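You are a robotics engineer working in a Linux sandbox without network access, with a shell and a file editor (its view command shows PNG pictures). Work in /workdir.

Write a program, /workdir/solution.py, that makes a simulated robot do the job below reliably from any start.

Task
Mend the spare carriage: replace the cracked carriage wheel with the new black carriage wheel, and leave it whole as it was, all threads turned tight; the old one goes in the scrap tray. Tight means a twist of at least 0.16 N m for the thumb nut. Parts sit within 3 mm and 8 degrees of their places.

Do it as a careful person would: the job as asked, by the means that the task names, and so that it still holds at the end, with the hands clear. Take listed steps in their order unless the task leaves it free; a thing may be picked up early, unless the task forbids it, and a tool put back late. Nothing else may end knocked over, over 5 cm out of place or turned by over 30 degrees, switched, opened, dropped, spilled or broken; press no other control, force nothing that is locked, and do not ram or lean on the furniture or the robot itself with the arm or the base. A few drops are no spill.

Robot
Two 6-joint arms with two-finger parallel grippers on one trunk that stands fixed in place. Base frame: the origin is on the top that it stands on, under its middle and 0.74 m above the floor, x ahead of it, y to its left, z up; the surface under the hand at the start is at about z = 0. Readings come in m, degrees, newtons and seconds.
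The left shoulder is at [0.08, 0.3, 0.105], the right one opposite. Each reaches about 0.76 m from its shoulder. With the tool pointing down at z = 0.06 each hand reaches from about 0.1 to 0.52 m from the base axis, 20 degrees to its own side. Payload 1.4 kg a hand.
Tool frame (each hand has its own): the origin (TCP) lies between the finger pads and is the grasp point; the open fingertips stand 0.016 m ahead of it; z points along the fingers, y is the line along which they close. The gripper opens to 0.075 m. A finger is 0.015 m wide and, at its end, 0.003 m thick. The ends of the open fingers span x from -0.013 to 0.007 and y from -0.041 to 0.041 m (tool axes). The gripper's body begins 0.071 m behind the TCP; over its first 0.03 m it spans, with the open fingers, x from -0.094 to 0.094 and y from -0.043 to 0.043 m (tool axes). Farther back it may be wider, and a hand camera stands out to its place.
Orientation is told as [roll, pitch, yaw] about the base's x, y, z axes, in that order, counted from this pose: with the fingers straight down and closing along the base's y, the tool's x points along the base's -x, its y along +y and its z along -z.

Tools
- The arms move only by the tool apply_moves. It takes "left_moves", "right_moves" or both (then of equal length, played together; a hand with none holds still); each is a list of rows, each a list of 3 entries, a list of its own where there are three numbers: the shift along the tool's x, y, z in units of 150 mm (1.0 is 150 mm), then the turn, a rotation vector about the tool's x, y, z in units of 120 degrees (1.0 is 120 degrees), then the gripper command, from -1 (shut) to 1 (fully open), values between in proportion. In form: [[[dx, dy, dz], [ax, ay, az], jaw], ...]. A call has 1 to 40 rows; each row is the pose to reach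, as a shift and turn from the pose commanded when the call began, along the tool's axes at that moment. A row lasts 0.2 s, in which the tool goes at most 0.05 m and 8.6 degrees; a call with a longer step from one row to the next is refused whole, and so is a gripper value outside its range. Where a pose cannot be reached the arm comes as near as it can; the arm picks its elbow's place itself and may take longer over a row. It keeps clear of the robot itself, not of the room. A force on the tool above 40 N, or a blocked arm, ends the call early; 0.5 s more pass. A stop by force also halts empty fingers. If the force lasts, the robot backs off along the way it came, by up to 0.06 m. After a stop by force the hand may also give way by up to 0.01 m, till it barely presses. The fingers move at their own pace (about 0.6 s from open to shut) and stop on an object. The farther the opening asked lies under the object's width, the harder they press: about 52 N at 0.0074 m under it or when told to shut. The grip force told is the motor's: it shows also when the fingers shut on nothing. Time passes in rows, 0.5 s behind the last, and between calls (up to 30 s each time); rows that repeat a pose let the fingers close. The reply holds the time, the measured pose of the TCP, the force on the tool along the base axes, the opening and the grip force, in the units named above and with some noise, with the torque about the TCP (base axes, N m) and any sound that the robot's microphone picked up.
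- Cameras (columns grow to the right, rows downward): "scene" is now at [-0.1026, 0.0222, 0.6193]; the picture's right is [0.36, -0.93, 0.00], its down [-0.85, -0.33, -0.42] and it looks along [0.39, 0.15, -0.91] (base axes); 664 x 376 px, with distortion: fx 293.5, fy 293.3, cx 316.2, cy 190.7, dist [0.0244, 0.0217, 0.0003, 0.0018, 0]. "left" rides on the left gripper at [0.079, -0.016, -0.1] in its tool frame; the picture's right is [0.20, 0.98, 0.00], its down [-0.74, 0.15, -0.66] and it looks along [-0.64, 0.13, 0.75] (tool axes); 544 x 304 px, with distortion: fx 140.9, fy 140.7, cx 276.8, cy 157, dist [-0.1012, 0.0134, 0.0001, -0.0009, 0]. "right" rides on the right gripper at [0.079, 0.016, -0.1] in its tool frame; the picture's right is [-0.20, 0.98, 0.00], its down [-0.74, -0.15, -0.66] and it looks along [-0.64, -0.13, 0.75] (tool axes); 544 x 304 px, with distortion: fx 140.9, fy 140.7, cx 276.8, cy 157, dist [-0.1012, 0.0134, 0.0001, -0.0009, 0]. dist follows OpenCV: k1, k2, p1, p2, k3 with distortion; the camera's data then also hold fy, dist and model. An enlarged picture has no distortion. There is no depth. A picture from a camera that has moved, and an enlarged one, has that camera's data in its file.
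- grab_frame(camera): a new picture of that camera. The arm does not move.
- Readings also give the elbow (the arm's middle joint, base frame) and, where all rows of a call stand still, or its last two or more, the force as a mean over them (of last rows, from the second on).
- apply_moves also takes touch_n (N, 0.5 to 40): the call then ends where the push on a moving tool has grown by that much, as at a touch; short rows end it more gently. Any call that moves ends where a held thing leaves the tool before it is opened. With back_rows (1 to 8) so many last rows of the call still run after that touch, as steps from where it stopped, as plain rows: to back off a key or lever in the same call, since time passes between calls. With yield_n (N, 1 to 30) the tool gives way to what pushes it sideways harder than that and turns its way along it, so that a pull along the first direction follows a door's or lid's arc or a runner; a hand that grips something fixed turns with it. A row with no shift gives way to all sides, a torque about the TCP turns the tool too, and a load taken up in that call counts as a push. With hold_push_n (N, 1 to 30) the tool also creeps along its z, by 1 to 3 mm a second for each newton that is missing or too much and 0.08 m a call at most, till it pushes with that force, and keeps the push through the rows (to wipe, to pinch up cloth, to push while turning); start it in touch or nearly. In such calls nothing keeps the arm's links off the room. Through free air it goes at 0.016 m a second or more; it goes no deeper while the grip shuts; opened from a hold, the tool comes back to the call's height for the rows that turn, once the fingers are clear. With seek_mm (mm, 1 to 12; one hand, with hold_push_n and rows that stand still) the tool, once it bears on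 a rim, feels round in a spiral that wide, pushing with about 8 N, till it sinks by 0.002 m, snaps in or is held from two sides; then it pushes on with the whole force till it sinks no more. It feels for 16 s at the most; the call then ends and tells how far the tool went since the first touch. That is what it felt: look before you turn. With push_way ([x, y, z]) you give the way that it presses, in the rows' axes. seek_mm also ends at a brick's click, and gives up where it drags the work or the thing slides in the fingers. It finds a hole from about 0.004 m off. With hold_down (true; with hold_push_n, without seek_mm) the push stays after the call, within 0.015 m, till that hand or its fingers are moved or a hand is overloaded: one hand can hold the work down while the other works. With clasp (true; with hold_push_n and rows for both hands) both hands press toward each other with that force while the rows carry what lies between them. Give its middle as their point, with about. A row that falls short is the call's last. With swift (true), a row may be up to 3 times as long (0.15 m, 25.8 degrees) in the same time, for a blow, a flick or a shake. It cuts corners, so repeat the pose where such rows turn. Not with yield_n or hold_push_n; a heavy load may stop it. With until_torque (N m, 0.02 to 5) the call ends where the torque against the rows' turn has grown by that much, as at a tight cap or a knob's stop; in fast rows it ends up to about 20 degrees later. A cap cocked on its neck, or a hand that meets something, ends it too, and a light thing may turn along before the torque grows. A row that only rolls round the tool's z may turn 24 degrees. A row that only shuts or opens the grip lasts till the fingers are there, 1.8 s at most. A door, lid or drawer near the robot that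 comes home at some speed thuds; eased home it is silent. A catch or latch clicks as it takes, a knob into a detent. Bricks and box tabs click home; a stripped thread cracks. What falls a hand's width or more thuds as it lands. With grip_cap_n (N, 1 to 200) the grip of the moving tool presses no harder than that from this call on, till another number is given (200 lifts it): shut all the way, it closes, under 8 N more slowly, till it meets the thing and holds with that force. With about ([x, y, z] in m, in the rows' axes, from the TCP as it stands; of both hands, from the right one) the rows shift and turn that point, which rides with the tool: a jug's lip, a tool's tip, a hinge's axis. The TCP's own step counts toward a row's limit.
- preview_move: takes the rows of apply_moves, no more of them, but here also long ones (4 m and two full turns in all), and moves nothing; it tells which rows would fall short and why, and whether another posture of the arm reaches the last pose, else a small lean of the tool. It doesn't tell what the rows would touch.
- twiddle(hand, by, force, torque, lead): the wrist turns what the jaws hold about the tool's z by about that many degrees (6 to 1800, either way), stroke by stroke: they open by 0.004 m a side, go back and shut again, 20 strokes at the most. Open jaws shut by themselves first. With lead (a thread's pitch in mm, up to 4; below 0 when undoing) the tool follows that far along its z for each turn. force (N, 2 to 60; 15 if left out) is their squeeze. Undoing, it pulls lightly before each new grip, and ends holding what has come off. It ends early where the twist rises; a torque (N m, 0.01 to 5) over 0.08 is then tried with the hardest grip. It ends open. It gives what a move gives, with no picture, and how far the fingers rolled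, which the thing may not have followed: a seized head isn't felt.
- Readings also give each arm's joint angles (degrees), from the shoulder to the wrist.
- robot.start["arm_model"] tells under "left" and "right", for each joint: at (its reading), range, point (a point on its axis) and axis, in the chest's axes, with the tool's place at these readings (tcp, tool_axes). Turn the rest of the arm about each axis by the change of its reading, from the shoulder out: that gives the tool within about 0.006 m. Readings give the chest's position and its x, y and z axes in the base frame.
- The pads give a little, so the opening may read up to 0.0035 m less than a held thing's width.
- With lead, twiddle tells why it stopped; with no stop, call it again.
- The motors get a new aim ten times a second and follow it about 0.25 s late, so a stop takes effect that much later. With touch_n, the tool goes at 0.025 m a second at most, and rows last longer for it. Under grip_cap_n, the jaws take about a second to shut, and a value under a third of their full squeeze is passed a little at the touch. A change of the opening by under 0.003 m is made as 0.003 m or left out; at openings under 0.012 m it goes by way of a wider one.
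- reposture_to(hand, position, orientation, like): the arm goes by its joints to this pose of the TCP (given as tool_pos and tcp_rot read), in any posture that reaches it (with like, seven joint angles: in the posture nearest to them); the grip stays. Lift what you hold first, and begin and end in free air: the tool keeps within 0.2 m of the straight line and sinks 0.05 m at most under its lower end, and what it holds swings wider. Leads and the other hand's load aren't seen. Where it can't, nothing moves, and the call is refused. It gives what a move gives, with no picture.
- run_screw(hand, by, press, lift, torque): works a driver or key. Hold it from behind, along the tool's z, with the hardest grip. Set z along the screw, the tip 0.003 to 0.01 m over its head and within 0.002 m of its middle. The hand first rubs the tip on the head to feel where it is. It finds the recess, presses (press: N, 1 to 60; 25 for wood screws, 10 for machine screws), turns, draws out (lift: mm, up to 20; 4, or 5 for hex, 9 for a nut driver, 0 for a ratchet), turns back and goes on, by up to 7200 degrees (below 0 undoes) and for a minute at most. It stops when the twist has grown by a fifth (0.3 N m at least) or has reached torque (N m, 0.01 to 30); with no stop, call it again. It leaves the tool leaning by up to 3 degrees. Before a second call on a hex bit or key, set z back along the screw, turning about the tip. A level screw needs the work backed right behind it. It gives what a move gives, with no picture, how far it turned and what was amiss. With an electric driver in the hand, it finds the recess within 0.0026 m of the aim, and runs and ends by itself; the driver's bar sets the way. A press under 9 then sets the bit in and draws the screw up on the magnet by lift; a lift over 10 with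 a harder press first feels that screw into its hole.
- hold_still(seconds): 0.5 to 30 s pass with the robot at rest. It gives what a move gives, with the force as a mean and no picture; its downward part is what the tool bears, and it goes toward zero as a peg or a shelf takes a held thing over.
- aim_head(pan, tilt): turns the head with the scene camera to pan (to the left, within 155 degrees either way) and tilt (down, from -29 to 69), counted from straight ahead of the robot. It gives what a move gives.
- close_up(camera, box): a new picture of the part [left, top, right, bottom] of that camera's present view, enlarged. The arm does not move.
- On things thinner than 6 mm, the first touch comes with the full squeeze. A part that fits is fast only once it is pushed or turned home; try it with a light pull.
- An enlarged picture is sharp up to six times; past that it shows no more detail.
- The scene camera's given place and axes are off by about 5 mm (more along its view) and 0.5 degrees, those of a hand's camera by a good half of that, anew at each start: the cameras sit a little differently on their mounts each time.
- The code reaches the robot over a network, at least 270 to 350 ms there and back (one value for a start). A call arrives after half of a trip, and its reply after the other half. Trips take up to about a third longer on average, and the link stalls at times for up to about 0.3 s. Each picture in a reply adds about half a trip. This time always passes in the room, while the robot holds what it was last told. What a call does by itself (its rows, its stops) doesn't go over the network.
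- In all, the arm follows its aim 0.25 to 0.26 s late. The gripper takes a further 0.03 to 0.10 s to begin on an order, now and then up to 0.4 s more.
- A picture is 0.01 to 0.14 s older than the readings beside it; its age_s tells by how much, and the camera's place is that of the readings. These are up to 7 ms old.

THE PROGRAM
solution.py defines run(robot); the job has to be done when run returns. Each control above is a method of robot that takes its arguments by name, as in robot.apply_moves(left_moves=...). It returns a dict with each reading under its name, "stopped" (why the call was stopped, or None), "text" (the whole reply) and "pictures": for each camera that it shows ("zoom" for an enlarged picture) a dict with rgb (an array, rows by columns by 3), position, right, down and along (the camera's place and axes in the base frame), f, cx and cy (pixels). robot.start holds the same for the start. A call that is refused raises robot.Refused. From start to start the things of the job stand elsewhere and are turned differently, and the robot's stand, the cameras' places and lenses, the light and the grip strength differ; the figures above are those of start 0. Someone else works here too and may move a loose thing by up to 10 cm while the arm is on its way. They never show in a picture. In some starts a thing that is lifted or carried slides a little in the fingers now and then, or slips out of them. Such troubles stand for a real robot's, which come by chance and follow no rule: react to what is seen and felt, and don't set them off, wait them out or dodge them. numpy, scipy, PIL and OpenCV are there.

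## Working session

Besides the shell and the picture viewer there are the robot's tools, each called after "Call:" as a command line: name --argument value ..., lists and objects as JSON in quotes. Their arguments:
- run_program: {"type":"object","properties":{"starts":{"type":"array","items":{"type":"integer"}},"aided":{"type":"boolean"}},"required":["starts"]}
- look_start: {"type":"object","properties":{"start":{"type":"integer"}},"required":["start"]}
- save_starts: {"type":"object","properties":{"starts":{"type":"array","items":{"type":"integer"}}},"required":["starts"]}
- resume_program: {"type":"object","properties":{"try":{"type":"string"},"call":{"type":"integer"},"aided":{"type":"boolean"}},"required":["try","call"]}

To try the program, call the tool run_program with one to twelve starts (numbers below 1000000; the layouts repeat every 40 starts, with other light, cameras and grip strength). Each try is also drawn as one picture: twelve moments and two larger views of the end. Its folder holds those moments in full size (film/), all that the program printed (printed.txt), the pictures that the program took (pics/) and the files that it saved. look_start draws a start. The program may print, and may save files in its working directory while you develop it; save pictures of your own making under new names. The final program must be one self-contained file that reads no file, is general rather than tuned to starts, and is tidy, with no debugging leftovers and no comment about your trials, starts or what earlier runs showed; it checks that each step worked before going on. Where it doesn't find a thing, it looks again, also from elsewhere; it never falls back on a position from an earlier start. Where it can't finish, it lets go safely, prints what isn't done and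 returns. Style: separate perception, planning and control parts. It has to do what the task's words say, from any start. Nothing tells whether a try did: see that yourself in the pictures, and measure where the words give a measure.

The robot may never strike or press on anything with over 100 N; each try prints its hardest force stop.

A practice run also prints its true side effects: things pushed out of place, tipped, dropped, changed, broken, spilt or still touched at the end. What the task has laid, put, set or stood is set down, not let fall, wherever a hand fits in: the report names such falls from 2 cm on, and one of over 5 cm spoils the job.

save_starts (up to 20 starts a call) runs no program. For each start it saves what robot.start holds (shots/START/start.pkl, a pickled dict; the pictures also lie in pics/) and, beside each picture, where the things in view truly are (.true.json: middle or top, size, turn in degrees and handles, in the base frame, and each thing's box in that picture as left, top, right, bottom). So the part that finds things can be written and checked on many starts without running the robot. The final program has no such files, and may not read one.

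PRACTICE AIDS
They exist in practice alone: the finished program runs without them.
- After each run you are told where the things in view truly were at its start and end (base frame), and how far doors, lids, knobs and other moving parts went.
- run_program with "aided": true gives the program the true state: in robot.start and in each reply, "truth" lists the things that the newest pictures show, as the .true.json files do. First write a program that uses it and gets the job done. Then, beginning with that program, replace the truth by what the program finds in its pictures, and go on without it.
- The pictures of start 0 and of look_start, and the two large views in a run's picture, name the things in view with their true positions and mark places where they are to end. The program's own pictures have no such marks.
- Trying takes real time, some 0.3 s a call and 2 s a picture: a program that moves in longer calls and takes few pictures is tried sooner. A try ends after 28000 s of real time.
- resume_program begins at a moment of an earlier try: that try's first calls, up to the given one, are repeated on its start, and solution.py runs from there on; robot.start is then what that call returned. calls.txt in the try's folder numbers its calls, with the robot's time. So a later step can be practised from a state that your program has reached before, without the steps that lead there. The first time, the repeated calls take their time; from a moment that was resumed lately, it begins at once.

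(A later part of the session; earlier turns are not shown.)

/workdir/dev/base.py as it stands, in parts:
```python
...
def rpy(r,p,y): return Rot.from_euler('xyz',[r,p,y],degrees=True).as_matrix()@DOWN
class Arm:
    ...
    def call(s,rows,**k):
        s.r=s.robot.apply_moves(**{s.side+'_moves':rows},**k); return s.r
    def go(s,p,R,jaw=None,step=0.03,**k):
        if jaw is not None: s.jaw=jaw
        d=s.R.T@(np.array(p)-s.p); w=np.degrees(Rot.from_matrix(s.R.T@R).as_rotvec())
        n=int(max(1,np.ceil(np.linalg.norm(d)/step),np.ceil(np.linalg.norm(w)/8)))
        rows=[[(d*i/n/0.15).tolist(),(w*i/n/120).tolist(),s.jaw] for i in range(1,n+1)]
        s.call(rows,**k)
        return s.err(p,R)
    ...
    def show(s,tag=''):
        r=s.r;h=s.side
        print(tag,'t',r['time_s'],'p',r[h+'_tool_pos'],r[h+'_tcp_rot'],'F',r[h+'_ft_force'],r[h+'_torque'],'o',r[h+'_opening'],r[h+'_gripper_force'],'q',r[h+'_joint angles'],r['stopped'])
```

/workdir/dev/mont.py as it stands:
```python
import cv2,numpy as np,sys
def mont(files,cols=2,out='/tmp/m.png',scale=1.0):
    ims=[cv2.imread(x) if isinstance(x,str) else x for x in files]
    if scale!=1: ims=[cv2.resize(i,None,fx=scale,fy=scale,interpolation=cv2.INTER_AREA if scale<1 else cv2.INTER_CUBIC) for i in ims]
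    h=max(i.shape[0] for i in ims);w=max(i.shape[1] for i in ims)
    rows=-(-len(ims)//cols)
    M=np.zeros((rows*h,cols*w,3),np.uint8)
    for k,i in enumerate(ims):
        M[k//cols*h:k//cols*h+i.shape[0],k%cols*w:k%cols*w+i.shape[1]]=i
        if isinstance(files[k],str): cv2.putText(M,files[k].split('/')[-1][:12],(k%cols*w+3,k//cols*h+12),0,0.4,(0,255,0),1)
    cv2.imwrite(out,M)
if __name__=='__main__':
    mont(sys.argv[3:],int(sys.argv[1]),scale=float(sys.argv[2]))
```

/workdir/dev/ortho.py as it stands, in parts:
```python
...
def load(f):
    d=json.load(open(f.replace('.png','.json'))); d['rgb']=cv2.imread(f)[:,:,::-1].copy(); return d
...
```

View /tmp/m.png

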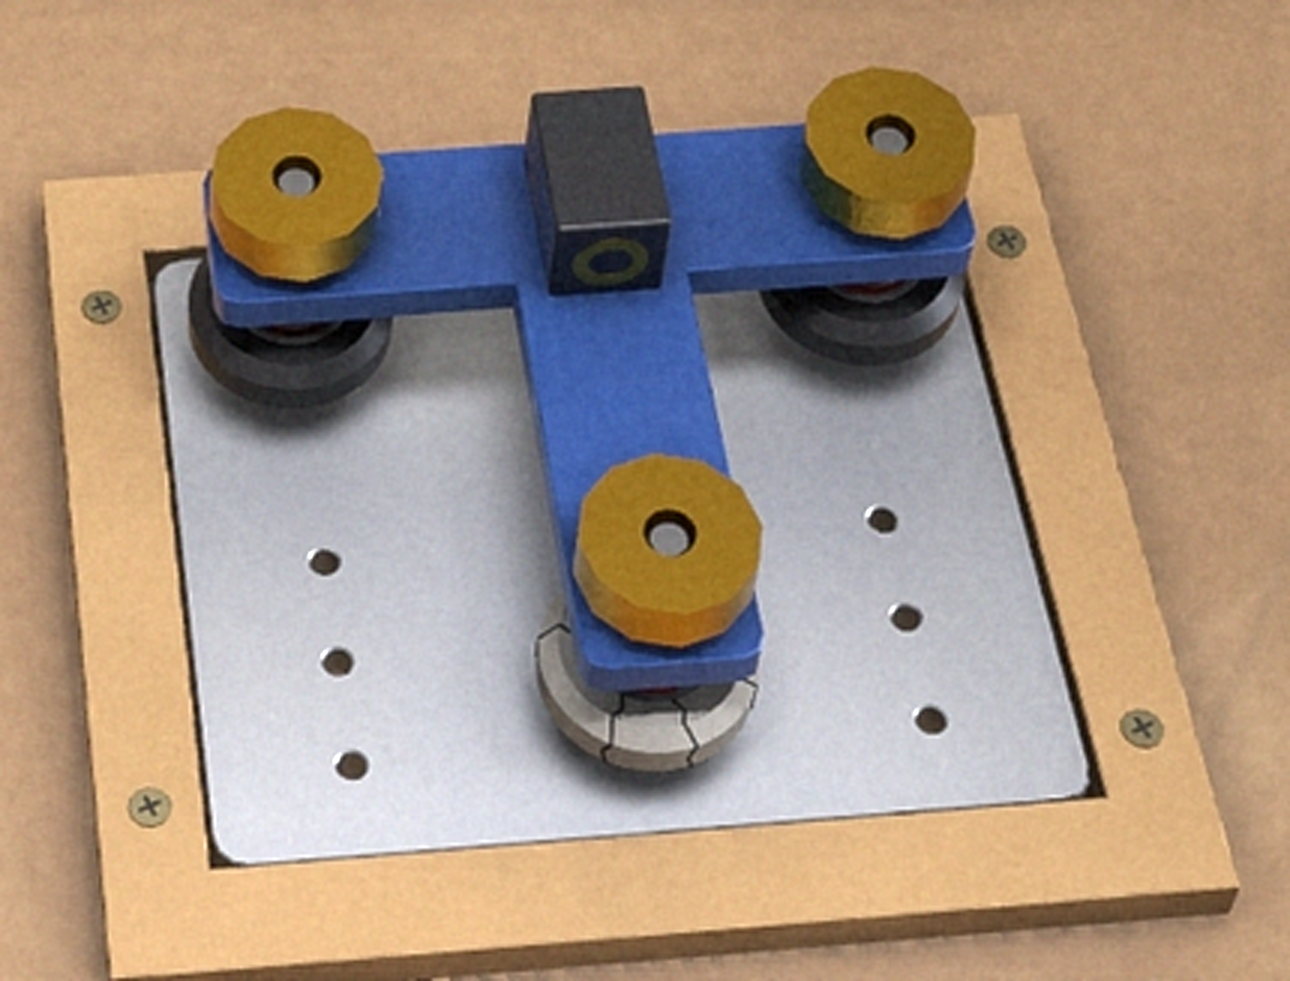

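```bash
cd /workdir; cat dev/base.py > solution.py; cat >> solution.py <<'EOF'
def pbox(side,cam,P,half):
    R=np.array([cam['right'],cam['down'],cam['along']]); X=R@(P-cam['position'])
    u=cam['f']*X[0]/X[2]+cam['cx']; v=cam['f']*X[1]/X[2]+cam['cy']
    return [int(u-half*1.77),int(v-half),int(u+half*1.77),int(v+half)]
def run(robot):
    T=robot.start['truth']
    out=[]
    def snap(a,tag,box):
        r=robot.close_up(camera=a.side,box=box)
        out.append((tag,a.side,{k:v for k,v in a.r.items() if k not in('pictures','text')},r['pictures']['zoom']))
    for side,sg in (('right',-1),('left',1)):
        a=Arm(robot,side)
        a.go([0.33,0.3*sg,0.14],rpy(0,0,0))
        a.go([0.25,0.36*sg,0.10],rpy(0,0,0))
        for j in (1,0.4,-0.2,-0.6,-1):
            a.jaw=j; a.call([[[0,0,0],[0,0,0],j]]*4)
            snap(a,'finger',[220,115,340,182])
        a.go([0.3,0.3*sg,0.14],rpy(0,0,0),jaw=1)
    nuts=np.array([x['centre'] for x in T if x['name']=='thumb nut'])
    c=nuts.mean(0); side='left' if c[1]>0 else 'right'; sg=np.sign(c[1])
    a=Arm(robot,side); a.r=robot.hold_still(seconds=0.5)
    for n in nuts:
        az=np.degrees(np.arctan2(n[1]-0.3*sg,n[0]-0.06))
        for yaw,lean in ((0,0),(60,0),(-60,0),(0,20),(30,20)):
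            R=Rot.from_euler('z',az,degrees=True).as_matrix()@Rot.from_euler('y',-lean,degrees=True).as_matrix()@rpy(0,0,yaw)
            P=n+[0,0,0.055]
            for i in range(2): a.go(P,R)
            a.call([[[0,0,0],[0,0,0],1]]*3)
            a.show()
            snap(a,'carr',[160,50,400,186])
    pickle.dump((T,out),open('data.pkl','wb'))
    a.go([0.25,0.1*sg,0.17],rpy(0,-30,0))
    a.go([0.2,0.05*sg,0.25],rpy(0,0,0)@Rot.from_euler('z',90*sg,degrees=True).as_matrix()@Rot.from_euler('x',-45*sg,degrees=True).as_matrix(),jaw=0.2)
    a.show()
    robot.aim_head(pan=0,tilt=55)
    cam=robot.grab_frame(camera='scene')['pictures']['scene']
    robot.close_up(camera='scene',box=pbox(side,cam,a.p-a.R[:,2]*0.06,70))
EOF
```

```text
(no output)
```

Call:
run_program --starts '[0,9,18,27]' --aided true

```text
start 0: the program ran to its end; ended at 124 s after 92 calls; force stops 0; side effects: none; picture: runs/005_start0/film.png
truly, at the start (base frame, m): wheel spacer middle [0.32, -0.07, 0.014], turned -90.0 degrees; wheel spacer middle [0.32, -0.07, 0.038], turned -90.0 degrees; black carriage wheel middle [0.244, -0.195, 0.006], turned 102.0 degrees; wheel spacer middle [0.396, -0.018, 0.014], turned -90.0 degrees; wheel spacer middle [0.396, -0.018, 0.038], turned -90.0 degrees; black carriage wheel middle [0.396, -0.018, 0.026], turned -90.0 degrees; black carriage wheel middle [0.396, -0.122, 0.026], turned -90.0 degrees; top plate middle [0.358, -0.07, 0.058], turned -90.0 degrees; thumb nut middle [0.32, -0.07, 0.06], turned -90.0 degrees; thumb nut middle [0.396, -0.018, 0.06], turned -90.0 degrees; thumb nut middle [0.396, -0.122, 0.06], turned -90.0 degrees; cracked carriage wheel middle [0.32, -0.07, 0.026], turned -90.0 degrees;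 scrap tray top [0.383, 0.191, 0.004], turned -100.0 degrees; scrap tray middle [0.383, 0.191, 0.015], turned -100.0 degrees; carriage plate middle [0.36, -0.07, 0.032], turned -90.0 degrees; work gloves middle [0.654, 0.428, 0.013], turned -80.0 degrees
truly, at the end (base frame, m): black carriage wheel middle [0.244, -0.195, 0.006], turned 102.0 degrees; wheel spacer middle [0.396, -0.018, 0.014], turned -90.0 degrees; wheel spacer middle [0.396, -0.018, 0.038], turned -90.0 degrees; black carriage wheel middle [0.396, -0.018, 0.026], turned -90.0 degrees; black carriage wheel middle [0.396, -0.122, 0.026], turned -90.0 degrees; top plate middle [0.358, -0.07, 0.058], turned -90.0 degrees; thumb nut middle [0.32, -0.07, 0.06], turned -90.0 degrees; thumb nut middle [0.396, -0.018, 0.06], turned -90.0 degrees; thumb nut middle [0.396, -0.122, 0.06], turned -90.0 degrees; cracked carriage wheel middle [0.32, -0.07, 0.026], turned -90.0 degrees; scrap tray top [0.383, 0.191, 0.004], turned -100.0 degrees; scrap tray middle [0.383, 0.191, 0.015], turned -100.0 degrees; carriage plate middle [0.36, -0.07, 0.032], turned -90.0 degrees; work gloves middle [0.654, 0.428, 0.013], turned -80.0 degrees; leaflet middle [0.618, -0.019, 0.133], turned -103.0 degrees
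t 39.2 p [0.3187, -0.071, 0.1163] [0.1, 0.5, 42.1] F [-4.9, -3.5, -1.1] [0.06, -0.01, -0.08] o 0.0749 0.1 q [41.5, 26.9, 0.0, 73.2, 80.3, 89.9, -0.6] None
 t 44.7 p [0.3215, -0.07, 0.1171] [-0.5, -0.4, 103.3] F [3.8, 3.2, 1.5] [-0.01, 0.04, -0.06] o 0.0749 0.1 q [47.3, 21.3, 0.0, 80.9, 77.2, 90.0, -55.9] None
 t 51.9 p [0.3218, -0.0699, 0.1138] [0.0, -0.1, -20.0] F [5.1, 3.2, 1.9] [-0.02, 0.02, 0.03] o 0.0749 0.2 q [35.4, 22.1, 0.0, 80.7, 77.2, 90.1, 55.4] None
 t 58.1 p [0.3204, -0.0701, 0.1141] [-0.3, -20.2, 42.4] F [4.2, 3.9, 2.0] [-0.05, 0.04, -0.02] o 0.0749 0.0 q [41.5, 7.3, 0.0, 99.2, 53.2, 90.0, -0.9] None
 t 62.7 p [0.321, -0.07, 0.1156] [-10.8, -17.3, 74.3] F [3.6, 2.6, 0.3] [0.01, 0.07, -0.01] o 0.0749 0.0 q [45.4, 6.3, 0.0, 100.4, 53.1, 91.3, -27.5] None
 t 67.6 p [0.3806, -0.0264, 0.1238] [-1.9, -4.9, 47.0] F [-7.4, -5.2, -4.4] [0.0, -0.04, 0.04] o 0.0749 0.1 q [41.6, 43.5, 0.0, 44.1, 87.3, 91.4, -5.4] None
 t 72.2 p [0.3882, -0.0265, 0.1204] [-2.3, -3.9, 67.5] F [-1.6, -1.0, 0.3] [-0.04, -0.04, -0.03] o 0.0749 0.1 q [42.5, 44.5, 0.0, 43.3, 87.7, 90.4, -25.0] None
 t 76.9 p [0.3834, -0.0242, 0.1141] [-1.3, -3.7, 53.8] F [-1.9, -1.1, 0.6] [-0.03, -0.01, 0.06] o 0.0749 0.1 q [41.9, 45.4, 0.0, 43.0, 87.6, 90.5, -11.9] None
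 t 81.4 p [0.4, -0.015, 0.1142] [0.0, -21.1, 38.8] F [3.7, 3.6, 0.7] [-0.1, 0.06, 0.0] o 0.0749 0.0 q [40.0, 28.6, 0.0, 71.2, 59.1, 90.4, 1.1] None
 t 86.3 p [0.3972, -0.0172, 0.1156] [-10.6, -17.7, 73.2] F [3.9, 2.4, 0.9] [0.07, -0.01, -0.04] o 0.0749 0.1 q [43.0, 27.0, 0.0, 73.6, 58.9, 90.5, -28.7] None
 t 91.9 p [0.3927, -0.1216, 0.1146] [0.0, 0.8, 27.5] F [-6.0, -2.8, -2.6] [0.02, -0.05, 0.03] o 0.0749 0.0 q [28.1, 36.0, 0.0, 59.7, 85.1, 90.0, 0.7] None
 t 97.5 p [0.3973, -0.1215, 0.1163] [-0.2, -0.2, 89.5] F [4.7, 3.9, 1.1] [-0.06, 0.05, -0.05] o 0.0749 0.2 q [33.4, 30.0, 0.0, 68.5, 81.2, 89.9, -56.1] None
 t 104.5 p [0.3964, -0.1199, 0.1155] [0.4, -0.2, -33.4] F [5.6, 2.9, 1.8] [-0.06, 0.07, 0.06] o 0.0749 0.0 q [22.6, 29.9, 0.0, 68.9, 80.8, 89.9, 56.1] None
 t 110.5 p [0.3964, -0.1211, 0.1151] [-0.3, -20.5, 29.7] F [5.9, 2.5, 2.6] [-0.03, 0.03, -0.06] o 0.0749 0.1 q [28.1, 14.5, 0.0, 90.4, 54.6, 89.7, -1.5] None
 t 115.4 p [0.396, -0.122, 0.1153] [-10.7, -17.2, 60.9] F [5.4, 3.0, 1.1] [0.01, 0.06, -0.05] o 0.0749 0.1 q [31.5, 13.4, 0.0, 92.1, 54.3, 91.1, -28.0] None
 t 121.3 p [0.2066, -0.0642, 0.2298] [-40.4, -11.5, 72.4] F [1.0, -4.5, -2.9] [0.1, 0.09, 0.0] o 0.0449 0.0 q [80.2, 4.5, 0.0, 83.5, 87.2, 131.5, 10.2] None

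start 9: the program ran to its end; ended at 116 s after 92 calls; force stops 0; side effects: none; picture: runs/005_start9/film.png
truly, at the start (base frame, m): wheel spacer middle [0.389, 0.219, 0.014], turned -135.0 degrees; black carriage wheel middle [0.259, 0.119, 0.006], turned 148.0 degrees; wheel spacer middle [0.479, 0.202, 0.014], turned -135.0 degrees; black carriage wheel middle [0.479, 0.202, 0.026], turned -135.0 degrees; wheel spacer middle [0.406, 0.129, 0.014], turned -135.0 degrees; wheel spacer middle [0.406, 0.129, 0.038], turned -135.0 degrees; black carriage wheel middle [0.406, 0.129, 0.026], turned -135.0 degrees; top plate middle [0.416, 0.192, 0.058], turned -135.0 degrees; thumb nut middle [0.389, 0.219, 0.06], turned -135.0 degrees; thumb nut middle [0.479, 0.202, 0.06], turned -135.0 degrees; thumb nut middle [0.406, 0.129, 0.06], turned -135.0 degrees; cracked carriage wheel middle [0.389, 0.219, 0.026], turned -135.0 degrees; scrap tray top [0.548, 0.353, 0.004], turned -119.0 degrees; duct tape middle [0.269, -0.396, 0.024], turned -115.0 degrees; carriage plate middle [0.417, 0.191, 0.032], turned -135.0 degrees; scrap tray middle [0.548, 0.353, 0.015], turned -119.0 degrees
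truly, at the end (base frame, m): wheel spacer middle [0.389, 0.219, 0.014], turned -135.0 degrees; black carriage wheel middle [0.259, 0.119, 0.006], turned 148.0 degrees; wheel spacer middle [0.479, 0.202, 0.014], turned -135.0 degrees; black carriage wheel middle [0.479, 0.202, 0.026], turned -135.0 degrees; wheel spacer middle [0.406, 0.129, 0.014], turned -135.0 degrees; wheel spacer middle [0.406, 0.129, 0.038], turned -135.0 degrees; black carriage wheel middle [0.406, 0.129, 0.026], turned -135.0 degrees; top plate middle [0.416, 0.192, 0.058], turned -135.0 degrees; thumb nut middle [0.389, 0.219, 0.06], turned -135.0 degrees; thumb nut middle [0.479, 0.202, 0.06], turned -135.0 degrees; thumb nut middle [0.406, 0.129, 0.06], turned -135.0 degrees; cracked carriage wheel middle [0.389, 0.219, 0.026], turned -135.0 degrees; scrap tray top [0.548, 0.353, 0.004], turned -119.0 degrees; duct tape middle [0.269, -0.396, 0.024], turned -115.0 degrees; carriage plate middle [0.417, 0.191, 0.032], turned -135.0 degrees; leaflet middle [0.562, -0.009, 0.133], turned -139.0 degrees
 t 36.2 p [0.3886, 0.2196, 0.1163] [0.1, 0.1, -13.3] F [-4.9, 1.3, -2.3] [-0.01, -0.05, 0.02] o 0.0748 0.0 q [13.8, 24.7, 0.0, 76.3, 79.0, 90.1, 0.4] None
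 t 41.4 p [0.3894, 0.2168, 0.116] [0.2, 0.0, 47.5] F [4.4, -0.9, 1.2] [-0.03, 0.06, -0.05] o 0.0748 0.1 q [8.1, 20.2, 0.0, 82.8, 77.2, 90.1, 55.5] None
 t 48.3 p [0.3908, 0.2197, 0.1147] [0.3, -0.1, -75.0] F [5.8, -2.4, 1.2] [-0.01, 0.05, 0.06] o 0.0748 0.0 q [19.8, 19.9, 0.0, 83.4, 76.3, 90.1, -55.2] None
 t 53.5 p [0.3904, 0.2177, 0.1152] [-0.1, -20.6, -12.3] F [3.9, -1.6, 1.2] [-0.03, 0.11, -0.07] o 0.0748 0.1 q [14.1, 5.5, 0.0, 101.0, 52.9, 90.5, 1.7] None
 t 58.0 p [0.3897, 0.2181, 0.1152] [-10.9, -17.1, 19.2] F [2.8, -1.5, 0.6] [0.05, 0.0, -0.02] o 0.0748 0.0 q [9.8, 4.6, 0.0, 102.4, 52.8, 88.5, 27.6] None
 t 62.6 p [0.4661, 0.2041, 0.1232] [-2.3, -4.5, -8.2] F [-7.2, 2.7, -3.5] [-0.11, -0.04, 0.05] o 0.0748 0.1 q [12.1, 42.5, 0.0, 46.1, 86.9, 88.0, 3.9] None
 t 67.4 p [0.471, 0.2021, 0.117] [-1.9, -2.7, 19.7] F [-2.7, 1.2, -0.8] [-0.04, -0.03, -0.03] o 0.0748 0.1 q [10.3, 43.5, 0.0, 45.9, 87.2, 89.7, 29.9] None
 t 71.7 p [0.4693, 0.2059, 0.1122] [-1.2, -2.6, 5.7] F [-3.5, 1.5, -0.4] [-0.01, -0.03, 0.04] o 0.0748 0.0 q [11.0, 44.6, 0.0, 45.1, 87.5, 89.6, 16.7] None
 t 76.1 p [0.4822, 0.2019, 0.1177] [0.3, -21.9, -14.1] F [5.6, -1.0, 0.5] [-0.03, 0.1, 0.09] o 0.0748 0.1 q [13.1, 25.3, 0.0, 75.4, 57.4, 89.9, -0.9] None
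 t 80.6 p [0.4812, 0.1999, 0.1169] [-11.1, -17.3, 20.0] F [4.0, -1.6, 1.5] [0.07, -0.06, 0.0] o 0.0748 0.0 q [10.1, 25.3, 0.0, 75.9, 58.4, 88.8, 28.6] None
 t 85.8 p [0.4042, 0.1314, 0.1161] [0.0, 0.6, -26.8] F [-4.6, 2.2, -1.8] [-0.05, -0.02, 0.08] o 0.0748 0.0 q [26.1, 37.5, 0.0, 56.7, 86.3, 90.0, -0.7] None
 t 91.0 p [0.4066, 0.1288, 0.1166] [-0.2, -0.4, 35.4] F [6.3, -2.2, 2.4] [0.0, 0.04, -0.02] o 0.0748 0.1 q [21.0, 31.2, 0.0, 66.5, 81.8, 90.2, 56.4] None
 t 97.9 p [0.4086, 0.1298, 0.1133] [0.2, 0.1, -87.6] F [3.8, -2.2, 0.3] [0.0, -0.01, 0.04] o 0.0748 0.1 q [31.5, 31.8, 0.0, 66.4, 81.6, 90.2, -56.1] None
 t 103.3 p [0.4072, 0.1273, 0.1151] [-0.2, -20.7, -24.8] F [5.5, -3.0, 1.8] [0.02, 0.1, -0.07] o 0.0748 0.1 q [26.4, 15.8, 0.0, 88.7, 54.8, 90.4, 1.5] None
 t 107.8 p [0.4056, 0.1286, 0.1149] [-10.9, -16.8, 6.9] F [4.4, -3.3, 2.0] [0.08, 0.03, -0.03] o 0.0748 0.1 q [22.7, 14.8, 0.0, 90.5, 54.8, 88.7, 28.3] None
 t 113.1 p [0.2084, 0.0653, 0.2277] [40.2, -10.9, -72.4] F [0.7, 4.4, -3.6] [-0.06, 0.09, -0.02] o 0.0449 0.1 q [79.7, 4.5, 0.0, 84.0, 86.8, 131.2, 9.5] None

start 18: the program ran to its end; ended at 113 s after 92 calls; force stops 0; side effects: none; picture: runs/005_start18/film.png
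truly, at the start (base frame, m): black carriage wheel middle [0.371, -0.25, 0.006], turned 24.0 degrees; wheel spacer middle [0.363, -0.016, 0.014], turned -45.0 degrees; wheel spacer middle [0.363, -0.016, 0.038], turned -45.0 degrees; black carriage wheel middle [0.363, -0.016, 0.026], turned -45.0 degrees; wheel spacer middle [0.437, -0.089, 0.014], turned -45.0 degrees; wheel spacer middle [0.437, -0.089, 0.038], turned -45.0 degrees; black carriage wheel middle [0.437, -0.089, 0.026], turned -45.0 degrees; top plate middle [0.373, -0.079, 0.058], turned -45.0 degrees; thumb nut middle [0.346, -0.106, 0.06], turned -45.0 degrees; thumb nut middle [0.363, -0.016, 0.06], turned -45.0 degrees; thumb nut middle [0.437, -0.089, 0.06], turned -45.0 degrees; cracked carriage wheel middle [0.346, -0.106, 0.026], turned -45.0 degrees; scrap tray top [0.279, 0.15, 0.004], turned -22.0 degrees; scrap tray middle [0.279, 0.15, 0.015], turned -22.0 degrees; carriage plate middle [0.375, -0.078, 0.032], turned -45.0 degrees; work gloves middle [0.231, 0.482, 0.013], turned -35.0 degrees
truly, at the end (base frame, m): black carriage wheel middle [0.371, -0.25, 0.006], turned 24.0 degrees; wheel spacer middle [0.363, -0.016, 0.014], turned -45.0 degrees; wheel spacer middle [0.363, -0.016, 0.038], turned -45.0 degrees; black carriage wheel middle [0.363, -0.016, 0.026], turned -45.0 degrees; wheel spacer middle [0.437, -0.089, 0.014], turned -45.0 degrees; wheel spacer middle [0.437, -0.089, 0.038], turned -45.0 degrees; black carriage wheel middle [0.437, -0.089, 0.026], turned -45.0 degrees; top plate middle [0.373, -0.079, 0.058], turned -45.0 degrees; thumb nut middle [0.346, -0.106, 0.06], turned -45.0 degrees; thumb nut middle [0.363, -0.016, 0.06], turned -45.0 degrees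; thumb nut middle [0.437, -0.089, 0.06], turned -45.0 degrees; cracked carriage wheel middle [0.346, -0.106, 0.026], turned -45.0 degrees; scrap tray top [0.279, 0.15, 0.004], turned -22.0 degrees; scrap tray middle [0.279, 0.15, 0.015], turned -22.0 degrees; work gloves middle [0.231, 0.482, 0.013], turned -35.0 degrees; carriage plate middle [0.375, -0.078, 0.032], turned -45.0 degrees
[0.3446, -0.1056, 0.1166] [0.1, 0.3, 34.5] F [-4.0, -4.1, -2.7] [0.08, 0.03, -0.06] o 0.0749 0.1 q [34.3, 26.6, 0.0, 73.6, 80.1, 89.9, -0.2] None
 t 42.5 p [0.346, -0.1061, 0.1158] [-0.3, -0.2, 94.7] F [4.0, 3.9, 1.5] [0.02, 0.07, -0.06] o 0.0749 0.1 q [40.1, 21.2, 0.0, 81.4, 77.0, 90.0, -54.6] None
 t 49.4 p [0.3466, -0.1051, 0.1153] [-0.2, 0.0, -27.3] F [4.3, 2.0, 1.7] [0.01, 0.04, 0.06] o 0.0749 0.1 q [28.2, 21.8, 0.0, 80.7, 77.6, 90.1, 55.5] None
 t 54.8 p [0.3484, -0.1048, 0.1156] [-0.4, -20.7, 35.7] F [4.0, 1.7, 1.8] [-0.05, 0.03, -0.03] o 0.0749 0.1 q [34.1, 7.0, 0.0, 99.2, 53.0, 89.8, -1.4] None
 t 59.2 p [0.3467, -0.1057, 0.1138] [-10.7, -16.9, 67.3] F [3.0, 2.9, -0.1] [0.05, 0.05, -0.02] o 0.0749 0.0 q [38.1, 6.3, 0.0, 100.9, 52.9, 91.3, -27.8] None
 t 63.7 p [0.3602, -0.0275, 0.1208] [-2.0, -2.5, 45.0] F [-3.8, -5.3, -2.1] [-0.04, -0.09, 0.08] o 0.0749 0.1 q [43.2, 41.2, 0.0, 49.0, 87.3, 91.9, -1.8] None
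 t 69.0 p [0.3629, -0.0138, 0.11] [0.7, 0.0, 104.6] F [4.8, 3.9, 2.1] [-0.02, -0.01, -0.05] o 0.0749 0.1 q [48.3, 41.2, 0.0, 51.8, 87.5, 89.7, -56.4] None
 t 73.0 p [0.3567, -0.0157, 0.1131] [0.2, -0.3, 90.9] F [-4.8, -4.9, -3.2] [0.0, -0.03, 0.03] o 0.0749 0.0 q [47.8, 41.4, 0.0, 50.8, 87.7, 89.6, -43.1] None
 t 78.1 p [0.3642, -0.014, 0.115] [0.4, -20.9, 41.6] F [3.2, 3.9, 0.4] [0.02, 0.04, 0.07] o 0.0749 0.0 q [43.2, 22.5, 0.0, 79.9, 56.8, 90.2, 1.5] None
 t 82.5 p [0.3643, -0.0159, 0.1176] [-11.2, -17.4, 76.4] F [3.0, 3.0, 0.9] [0.05, 0.03, -0.02] o 0.0749 0.0 q [46.4, 21.2, 0.0, 81.5, 56.7, 91.3, -28.4] None
 t 87.3 p [0.4214, -0.08, 0.1248] [-1.9, -5.1, 37.8] F [-4.8, -3.2, -1.7] [-0.03, -0.04, 0.04] o 0.0749 0.1 q [32.4, 43.9, 0.0, 43.0, 87.7, 91.4, -5.4] None
 t 91.7 p [0.4295, -0.0858, 0.1208] [-2.1, -4.1, 58.0] F [-1.1, -1.0, 1.1] [-0.06, -0.06, -0.04] o 0.0749 0.0 q [32.7, 44.4, 0.0, 43.3, 87.7, 90.2, -25.2] None
 t 96.0 p [0.4245, -0.0842, 0.1173] [-1.1, -4.0, 44.6] F [-4.9, -1.3, -0.8] [-0.04, -0.02, 0.07] o 0.0749 0.0 q [32.0, 44.9, 0.0, 43.3, 87.7, 90.2, -12.5] None
 t 100.2 p [0.443, -0.0854, 0.1155] [0.3, -21.9, 27.8] F [5.2, 2.6, 1.8] [-0.06, 0.03, 0.03] o 0.0749 0.1 q [29.2, 26.6, 0.0, 74.0, 57.4, 90.2, 1.3] None
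 t 104.7 p [0.437, -0.0887, 0.1157] [-10.8, -16.9, 62.7] F [6.7, 3.1, 1.4] [0.08, -0.02, -0.02] o 0.0749 0.0 q [32.5, 25.5, 0.0, 75.7, 58.7, 91.0, -28.8] None
 t 110.3 p [0.2078, -0.0683, 0.2263] [-38.8, -13.2, 68.5] F [0.9, -4.8, -4.2] [0.07, 0.06, -0.02] o 0.0449 0.1 q [78.8, 4.1, 0.0, 84.1, 87.1, 130.4, 13.2] None

start 27: the program ran to its end; ended at 128 s after 92 calls; force stops 0; side effects: none; picture: runs/005_start27/film.png
truly, at the start (base frame, m): black carriage wheel middle [0.528, 0.271, 0.006], turned 125.0 degrees; wheel spacer middle [0.444, 0.238, 0.014], turned -135.0 degrees; wheel spacer middle [0.444, 0.238, 0.038], turned -135.0 degrees; black carriage wheel middle [0.444, 0.238, 0.026], turned -135.0 degrees; wheel spacer middle [0.371, 0.164, 0.014], turned -135.0 degrees; wheel spacer middle [0.371, 0.164, 0.038], turned -135.0 degrees; black carriage wheel middle [0.371, 0.164, 0.026], turned -135.0 degrees; top plate middle [0.38, 0.228, 0.058], turned -135.0 degrees; thumb nut middle [0.354, 0.255, 0.06], turned -135.0 degrees; thumb nut middle [0.444, 0.238, 0.06], turned -135.0 degrees; thumb nut middle [0.371, 0.164, 0.06], turned -135.0 degrees; cracked carriage wheel middle [0.354, 0.255, 0.026], turned -135.0 degrees; carriage plate middle [0.382, 0.226, 0.032], turned -135.0 degrees; duct tape middle [0.233, -0.361, 0.024], turned -115.0 degrees; scrap tray middle [0.554, 0.438, 0.015], turned -114.0 degrees; leaflet middle [0.588, 0.048, 0.133], turned -138.0 degrees
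truly, at the end (base frame, m): wheel spacer middle [0.354, 0.255, 0.038], turned -135.0 degrees; black carriage wheel middle [0.528, 0.271, 0.006], turned 125.0 degrees; wheel spacer middle [0.444, 0.238, 0.014], turned -135.0 degrees; black carriage wheel middle [0.444, 0.238, 0.026], turned -135.0 degrees; wheel spacer middle [0.371, 0.164, 0.014], turned -135.0 degrees; wheel spacer middle [0.371, 0.164, 0.038], turned -135.0 degrees; black carriage wheel middle [0.371, 0.164, 0.026], turned -135.0 degrees; top plate middle [0.38, 0.228, 0.058], turned -135.0 degrees; thumb nut middle [0.354, 0.255, 0.06], turned -135.0 degrees; thumb nut middle [0.444, 0.238, 0.06], turned -135.0 degrees; thumb nut middle [0.371, 0.164, 0.06], turned -135.0 degrees; cracked carriage wheel middle [0.354, 0.255, 0.026], turned -135.0 degrees; scrap tray top [0.554, 0.438, 0.004], turned -114.0 degrees; duct tape middle [0.233, -0.361, 0.024], turned -115.0 degrees; carriage plate middle [0.382, 0.226, 0.032], turned -135.0 degrees; leaflet middle [0.588, 0.048, 0.133], turned -138.0 degrees
 t 38.7 p [0.355, 0.2561, 0.1151] [0.0, 0.6, -8.3] F [-2.5, 1.5, -2.8] [-0.02, 0.04, 0.05] o 0.0749 0.0 q [8.5, 15.9, 0.0, 88.7, 76.0, 90.0, 0.2] None
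 t 44.4 p [0.3563, 0.2549, 0.1146] [-0.3, -0.3, 52.4] F [4.0, -0.3, 0.5] [0.03, -0.01, -0.01] o 0.0749 0.1 q [1.8, 10.8, 0.0, 95.0, 73.8, 90.1, 54.3] None
 t 51.7 p [0.3547, 0.2556, 0.1151] [-0.2, 0.0, -70.5] F [3.7, -0.6, 1.3] [-0.04, 0.02, 0.05] o 0.0749 0.1 q [15.5, 10.9, 0.0, 94.9, 74.4, 89.9, -55.0] None
 t 57.4 p [0.3553, 0.2547, 0.116] [-0.2, -20.7, -7.6] F [2.8, -1.3, 1.5] [0.01, 0.07, -0.06] o 0.0749 0.0 q [8.6, -3.6, 0.0, 110.1, 52.8, 90.1, 1.0] None
 t 62.2 p [0.354, 0.2545, 0.1156] [-11.0, -17.1, 24.4] F [4.7, -0.4, 2.2] [0.09, 0.0, -0.02] o 0.0749 0.0 q [4.0, -4.6, 0.0, 111.6, 52.8, 88.3, 27.0] None
 t 67.2 p [0.442, 0.2402, 0.1153] [0.4, -0.1, -10.2] F [-6.3, 1.1, -3.0] [-0.11, -0.2, 0.06] o 0.0749 0.1 q [9.2, 37.6, 0.0, 56.7, 85.5, 90.4, -1.1] None
 t 72.8 p [0.4411, 0.2371, 0.1169] [0.8, -0.1, 52.5] F [6.7, -0.7, 2.3] [-0.02, 0.06, -0.02] o 0.0749 0.0 q [4.1, 32.3, 0.0, 64.8, 83.5, 90.6, 56.7] None
 t 80.0 p [0.4453, 0.238, 0.1139] [0.3, -0.1, -70.4] F [7.5, -1.4, 1.8] [0.03, 0.04, 0.03] o 0.0749 0.1 q [14.5, 32.3, 0.0, 65.5, 81.9, 90.1, -55.9] None
 t 85.8 p [0.4464, 0.2378, 0.1146] [-0.2, -20.5, -7.5] F [4.1, -1.3, 0.7] [-0.01, 0.1, -0.03] o 0.0749 0.1 q [9.1, 16.7, 0.0, 87.6, 55.1, 90.4, 1.5] None
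 t 90.5 p [0.4447, 0.2372, 0.116] [-11.0, -17.1, 23.7] F [4.9, -1.1, 1.0] [0.04, 0.03, -0.02] o 0.0749 0.1 q [5.7, 15.5, 0.0, 89.4, 54.9, 88.6, 27.9] None
 t 95.9 p [0.3708, 0.1661, 0.1159] [0.2, 0.8, -24.2] F [-2.5, 1.6, -0.8] [-0.03, -0.01, 0.07] o 0.0749 0.1 q [23.5, 25.5, 0.0, 75.5, 79.8, 90.3, -0.7] None
 t 101.5 p [0.3718, 0.1629, 0.1158] [0.1, -0.4, 37.9] F [4.0, -1.9, 1.4] [0.04, 0.06, -0.03] o 0.0749 0.1 q [17.8, 20.1, 0.0, 82.9, 76.8, 90.4, 55.7] None
 t 108.7 p [0.3724, 0.1641, 0.1146] [0.3, 0.0, -85.1] F [2.7, 0.2, -0.2] [0.04, -0.01, 0.03] o 0.0749 0.0 q [29.7, 20.0, 0.0, 83.3, 76.4, 90.2, -55.4] None
 t 114.5 p [0.3717, 0.1639, 0.1145] [-0.3, -20.4, -22.7] F [5.1, -2.7, 2.1] [0.03, 0.11, -0.08] o 0.0749 0.2 q [23.5, 5.6, 0.0, 101.0, 53.0, 89.9, 0.7] None
 t 119.3 p [0.3703, 0.1632, 0.1142] [-10.8, -17.0, 9.4] F [1.4, -1.6, -1.3] [0.07, -0.01, -0.02] o 0.0749 0.0 q [19.7, 4.6, 0.0, 102.6, 52.8, 88.6, 27.7] None
 t 124.6 p [0.2113, 0.063, 0.2354] [41.0, -12.5, -72.0] F [0.2, 4.2, -3.7] [-0.08, 0.08, 0.03] o 0.045 0.0 q [79.6, 4.6, 0.0, 82.3, 87.2, 132.2, 10.0] None
```

```bash
cd /workdir; ls runs/005_start0 ; python3 - <<'EOF'
import pickle,cv2,numpy as np,sys,glob
sys.path.insert(0,'dev')
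from mont import mont
T,out=pickle.load(open('runs/005_start9/data.pkl','rb'))
ims=[o[3]['rgb'][:,:,::-1] for o in out if o[0]=='finger']
ims=[ims[i] for i in (0,2,4,5,7,9)]
ims+= [cv2.imread(sorted(glob.glob(f'runs/005_start{s}/pics/*zoom.png'))[-1]) for s in (9,18)]
mont(ims,2)
EOF
```

```text
calls.txt
data.pkl
film
film.png
pics
printed.txt
solution.py
```

View /tmp/m.png

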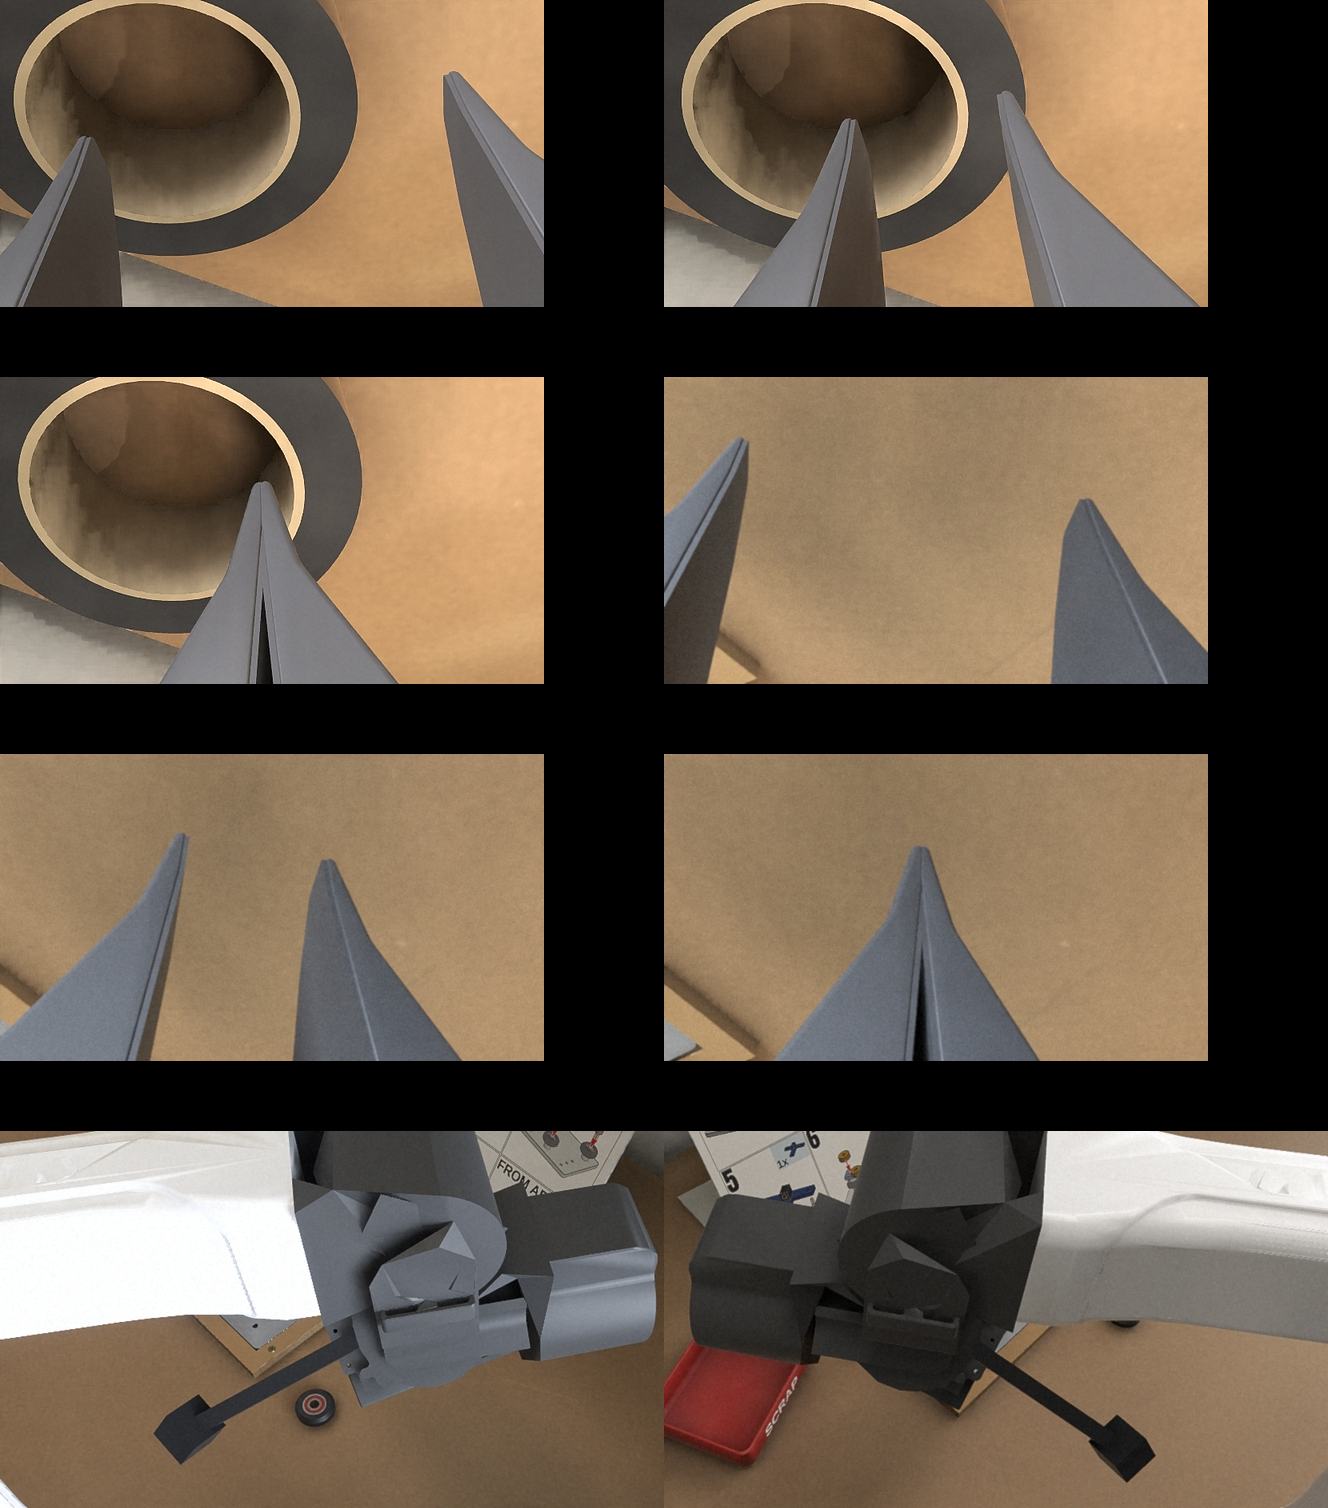

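```bash
cd /workdir; python3 - <<'EOF'
import pickle,cv2,numpy as np,sys,glob
sys.path.insert(0,'dev')
from base import *
def mount(r,side,c):
    R=rpy(*r[side+'_tcp_rot']); p=np.array(r[side+'_tool_pos'])
    return R.T@(c['position']-p), np.array([c['right'],c['down'],c['along']])@R
A=[]
for s in range(40):
    d=pickle.load(open(f'shots/{s}/start.pkl','rb'))
    row=[]
    for side in ('left','right'):
        o,M=mount(d,side,d['pictures'][side]); row+=list(o)+list(M[2])+[d['pictures'][side]['f'],d['pictures'][side]['cx'],d['pictures'][side]['cy']]
    sc=d['pictures']['scene']
    row+=[sc['f'],sc['position'][2]]+list(sc['rgb'].shape[:2])+list(d['pictures']['left']['rgb'].shape[:2])
    A.append(row)
A=np.array(A); print(A.mean(0));print(A.std(0)); print(A.min(0)); print(A.max(0))
for s in (0,9,18,27):
    T,out=pickle.load(open(f'runs/005_start{s}/data.pkl','rb'))
    for tag,side,r,c in out:
        if tag!='finger' or r[side+'_opening']<0.02: continue
        im=cv2.GaussianBlur(c['rgb'].astype(np.float32),(0,0),0.8)
        ch=im[...,0]-im[...,2]
        bg=np.median(ch[:60]); fg=np.percentile(ch,5)
        m=(ch<(bg*0.5+fg*0.5)).astype(np.uint8)
        n,lab,st,_=cv2.connectedComponentsWithStats(m)
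        tips=[]
        for i in range(1,n):
            if st[i,4]>3000 and st[i,1]+st[i,3]>=300 and st[i,1]>5:
                ys,xs=np.nonzero(lab==i); k=ys<=ys.min()+3
                tips.append((xs[k].mean(),ys.min()))
        if len(tips)!=2: continue
        tips.sort()
        o,M=mount(r,side,c)
        rays=[np.array([(u-c['cx'])/c['f'],(v-c['cy'])/c['f'],1])@M for u,v in tips]
        w=r[side+'_opening']
        sol=np.linalg.lstsq(np.c_[-rays[0],rays[1]],np.array([0,w+0.0022,0]),rcond=None)[0]
        print(s,side,w,(o+rays[0]*sol[0])*1000,(o+rays[1]*sol[1])*1000)
EOF
```

```text
[  0.0787  -0.0163  -0.0999  -0.6427   0.1333   0.7544 140.9    276.8    157.       0.0787   0.0163  -0.1001  -0.6428  -0.1331   0.7544 140.9    276.8    157.     261.9375   0.6355 376.     664.
 304.     544.    ]
[ 0.0004  0.0005  0.0002  0.0008  0.0009  0.0007  0.      0.      0.      0.0004  0.0004  0.0002  0.0008  0.001   0.0007  0.      0.      0.     28.2849  0.0092  0.      0.      0.      0.    ]
[  0.0778  -0.017   -0.1002  -0.6446   0.1307   0.7528 140.9    276.8    157.       0.0779   0.0156  -0.1004  -0.6454  -0.1355   0.7521 140.9    276.8    157.     223.6      0.6193 376.     664.
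 304.     544.    ]
[  0.0794  -0.0153  -0.0987  -0.6409   0.1355   0.7561 140.9    276.8    157.       0.0794   0.0169  -0.0997  -0.6406  -0.131    0.7559 140.9    276.8    157.     310.3      0.6584 376.     664.
 304.     544.    ]
0 right 0.0749 [  3.9001 -36.5438  14.7371] [ 4.0296 40.5559 14.821 ]
0 right 0.0531 [  3.9432 -25.7226  14.5782] [ 4.0785 29.5769 14.6657]
0 right 0.03 [  5.1633 -13.8951  12.7196] [ 5.2205 18.3048 12.7566]
0 left 0.0749 [  4.9214 -40.3136  15.2593] [ 4.7222 36.7856 15.1317]
0 left 0.0531 [  4.9498 -29.4339  15.154 ] [ 4.9303 25.8661 15.1415]
0 left 0.03 [  6.176  -18.1164  13.2662] [ 6.0946 14.0833 13.2141]
9 left 0.075 [  7.8996 -40.3871  17.1499] [ 7.9766 36.8128 17.1967]
9 left 0.053 [  8.3512 -29.3821  16.5683] [ 8.3972 25.8178 16.5963]
9 left 0.0299 [  9.4437 -18.0668  14.8988] [ 9.4727 14.0332 14.9164]
18 right 0.0749 [  5.2282 -36.8499  13.0537] [ 4.7815 40.2464 12.7634]
18 right 0.0531 [  5.219  -25.9868  12.5053] [ 5.0384 29.3124 12.3879]
18 right 0.03 [  6.0688 -14.2995  11.1613] [ 5.8936 17.8992 11.0474]
18 left 0.0749 [  6.8942 -42.2915  10.6259] [ 6.9739 34.8084 10.6776]
18 left 0.0531 [ 20.8581 -28.3607 -10.9381] [28.2752 25.5247 -6.3325]
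18 left 0.03 [ 38.31   -18.4262 -38.0535] [ 43.3596  12.6161 -34.8226]
27 right 0.0749 [ 29.3098 -39.9376  -7.4476] [ 22.7621  36.3939 -11.4209]
27 right 0.0529 [ 38.8305 -28.807  -25.6769] [ 33.6171  25.604  -28.8879]
27 left 0.0749 [  3.8603 -40.1403  13.9746] [ 3.8376 36.9596 13.9596]
27 left 0.0529 [  4.3801 -29.3246  13.7525] [ 4.3315 25.7753 13.7203]
27 left 0.0299 [  5.4628 -18.017   12.1129] [ 5.3537 14.0824 12.0407]
```

```bash
cd /workdir; python3 - <<'EOF'
import pickle,cv2,numpy as np,sys,glob
sys.path.insert(0,'dev')
from base import *
np.set_printoptions(precision=1)
def mount(r,side,c):
    R=rpy(*r[side+'_tcp_rot']); p=np.array(r[side+'_tool_pos'])
    return R.T@(c['position']-p), np.array([c['right'],c['down'],c['along']])@R
T,out=pickle.load(open('runs/005_start9/data.pkl','rb'))
F=[o for o in out if o[0]=='finger']
def ray(k,uv):
    tag,side,r,c=F[k]; o,M=mount(r,side,c)
    o=o+np.array([-0.0027,0.0018,-0.0022])
    return o,np.array([(uv[0]-c['cx'])/c['f'],(uv[1]-c['cy'])/c['f'],1])@M,r[side+'_opening']
for name,pts in (('back',[(1081,500),(1064,535),(1055,600),(1051,683)]),('front',[(1085,503),(1110,555),(1140,620),(1167,683)])):
    for u,v in pts:
        o,d,w=ray(5,(u-664,v-377)); print(name,(o+d*(w/2-o[1])/d[1])*1000)
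# outer kink from two openings
for a,b in (((1143-664,583-377),(958-664,937-754)),((1092-664,500-377),(929-664,848-754))):
    o,d1,w1=ray(5,a); o,d2,w2=ray(9,b)
    s=np.linalg.lstsq(np.c_[d1,-d2],np.array([0,(w1-w2)/2,0]),rcond=None)[0]; print('kink',(o+d1*s[0]-[0,w1/2,0])*1000)
import json
f='runs/004_start1/pics/012_right'
c=json.load(open(f+'.json')); im=cv2.imread(f+'.png')
cv2.imwrite('/tmp/m.png',cv2.resize(im[100:304,150:420],None,fx=4,fy=4,interpolation=cv2.INTER_CUBIC))
EOF
```

```text
back [ 5.2 37.5 14.4]
back [-5.5 37.5 15. ]
back [-16.9  37.5   4.3]
back [-27.4  37.5 -12.2]
front [ 6.2 37.5 11.7]
front [ 8.3 37.5 -8.8]
front [  9.9  37.5 -28. ]
front [ 10.7  37.5 -42.1]
kink [  4.3   8.1 -10.6]
kink [ 5.9  2.2 14.2]
```

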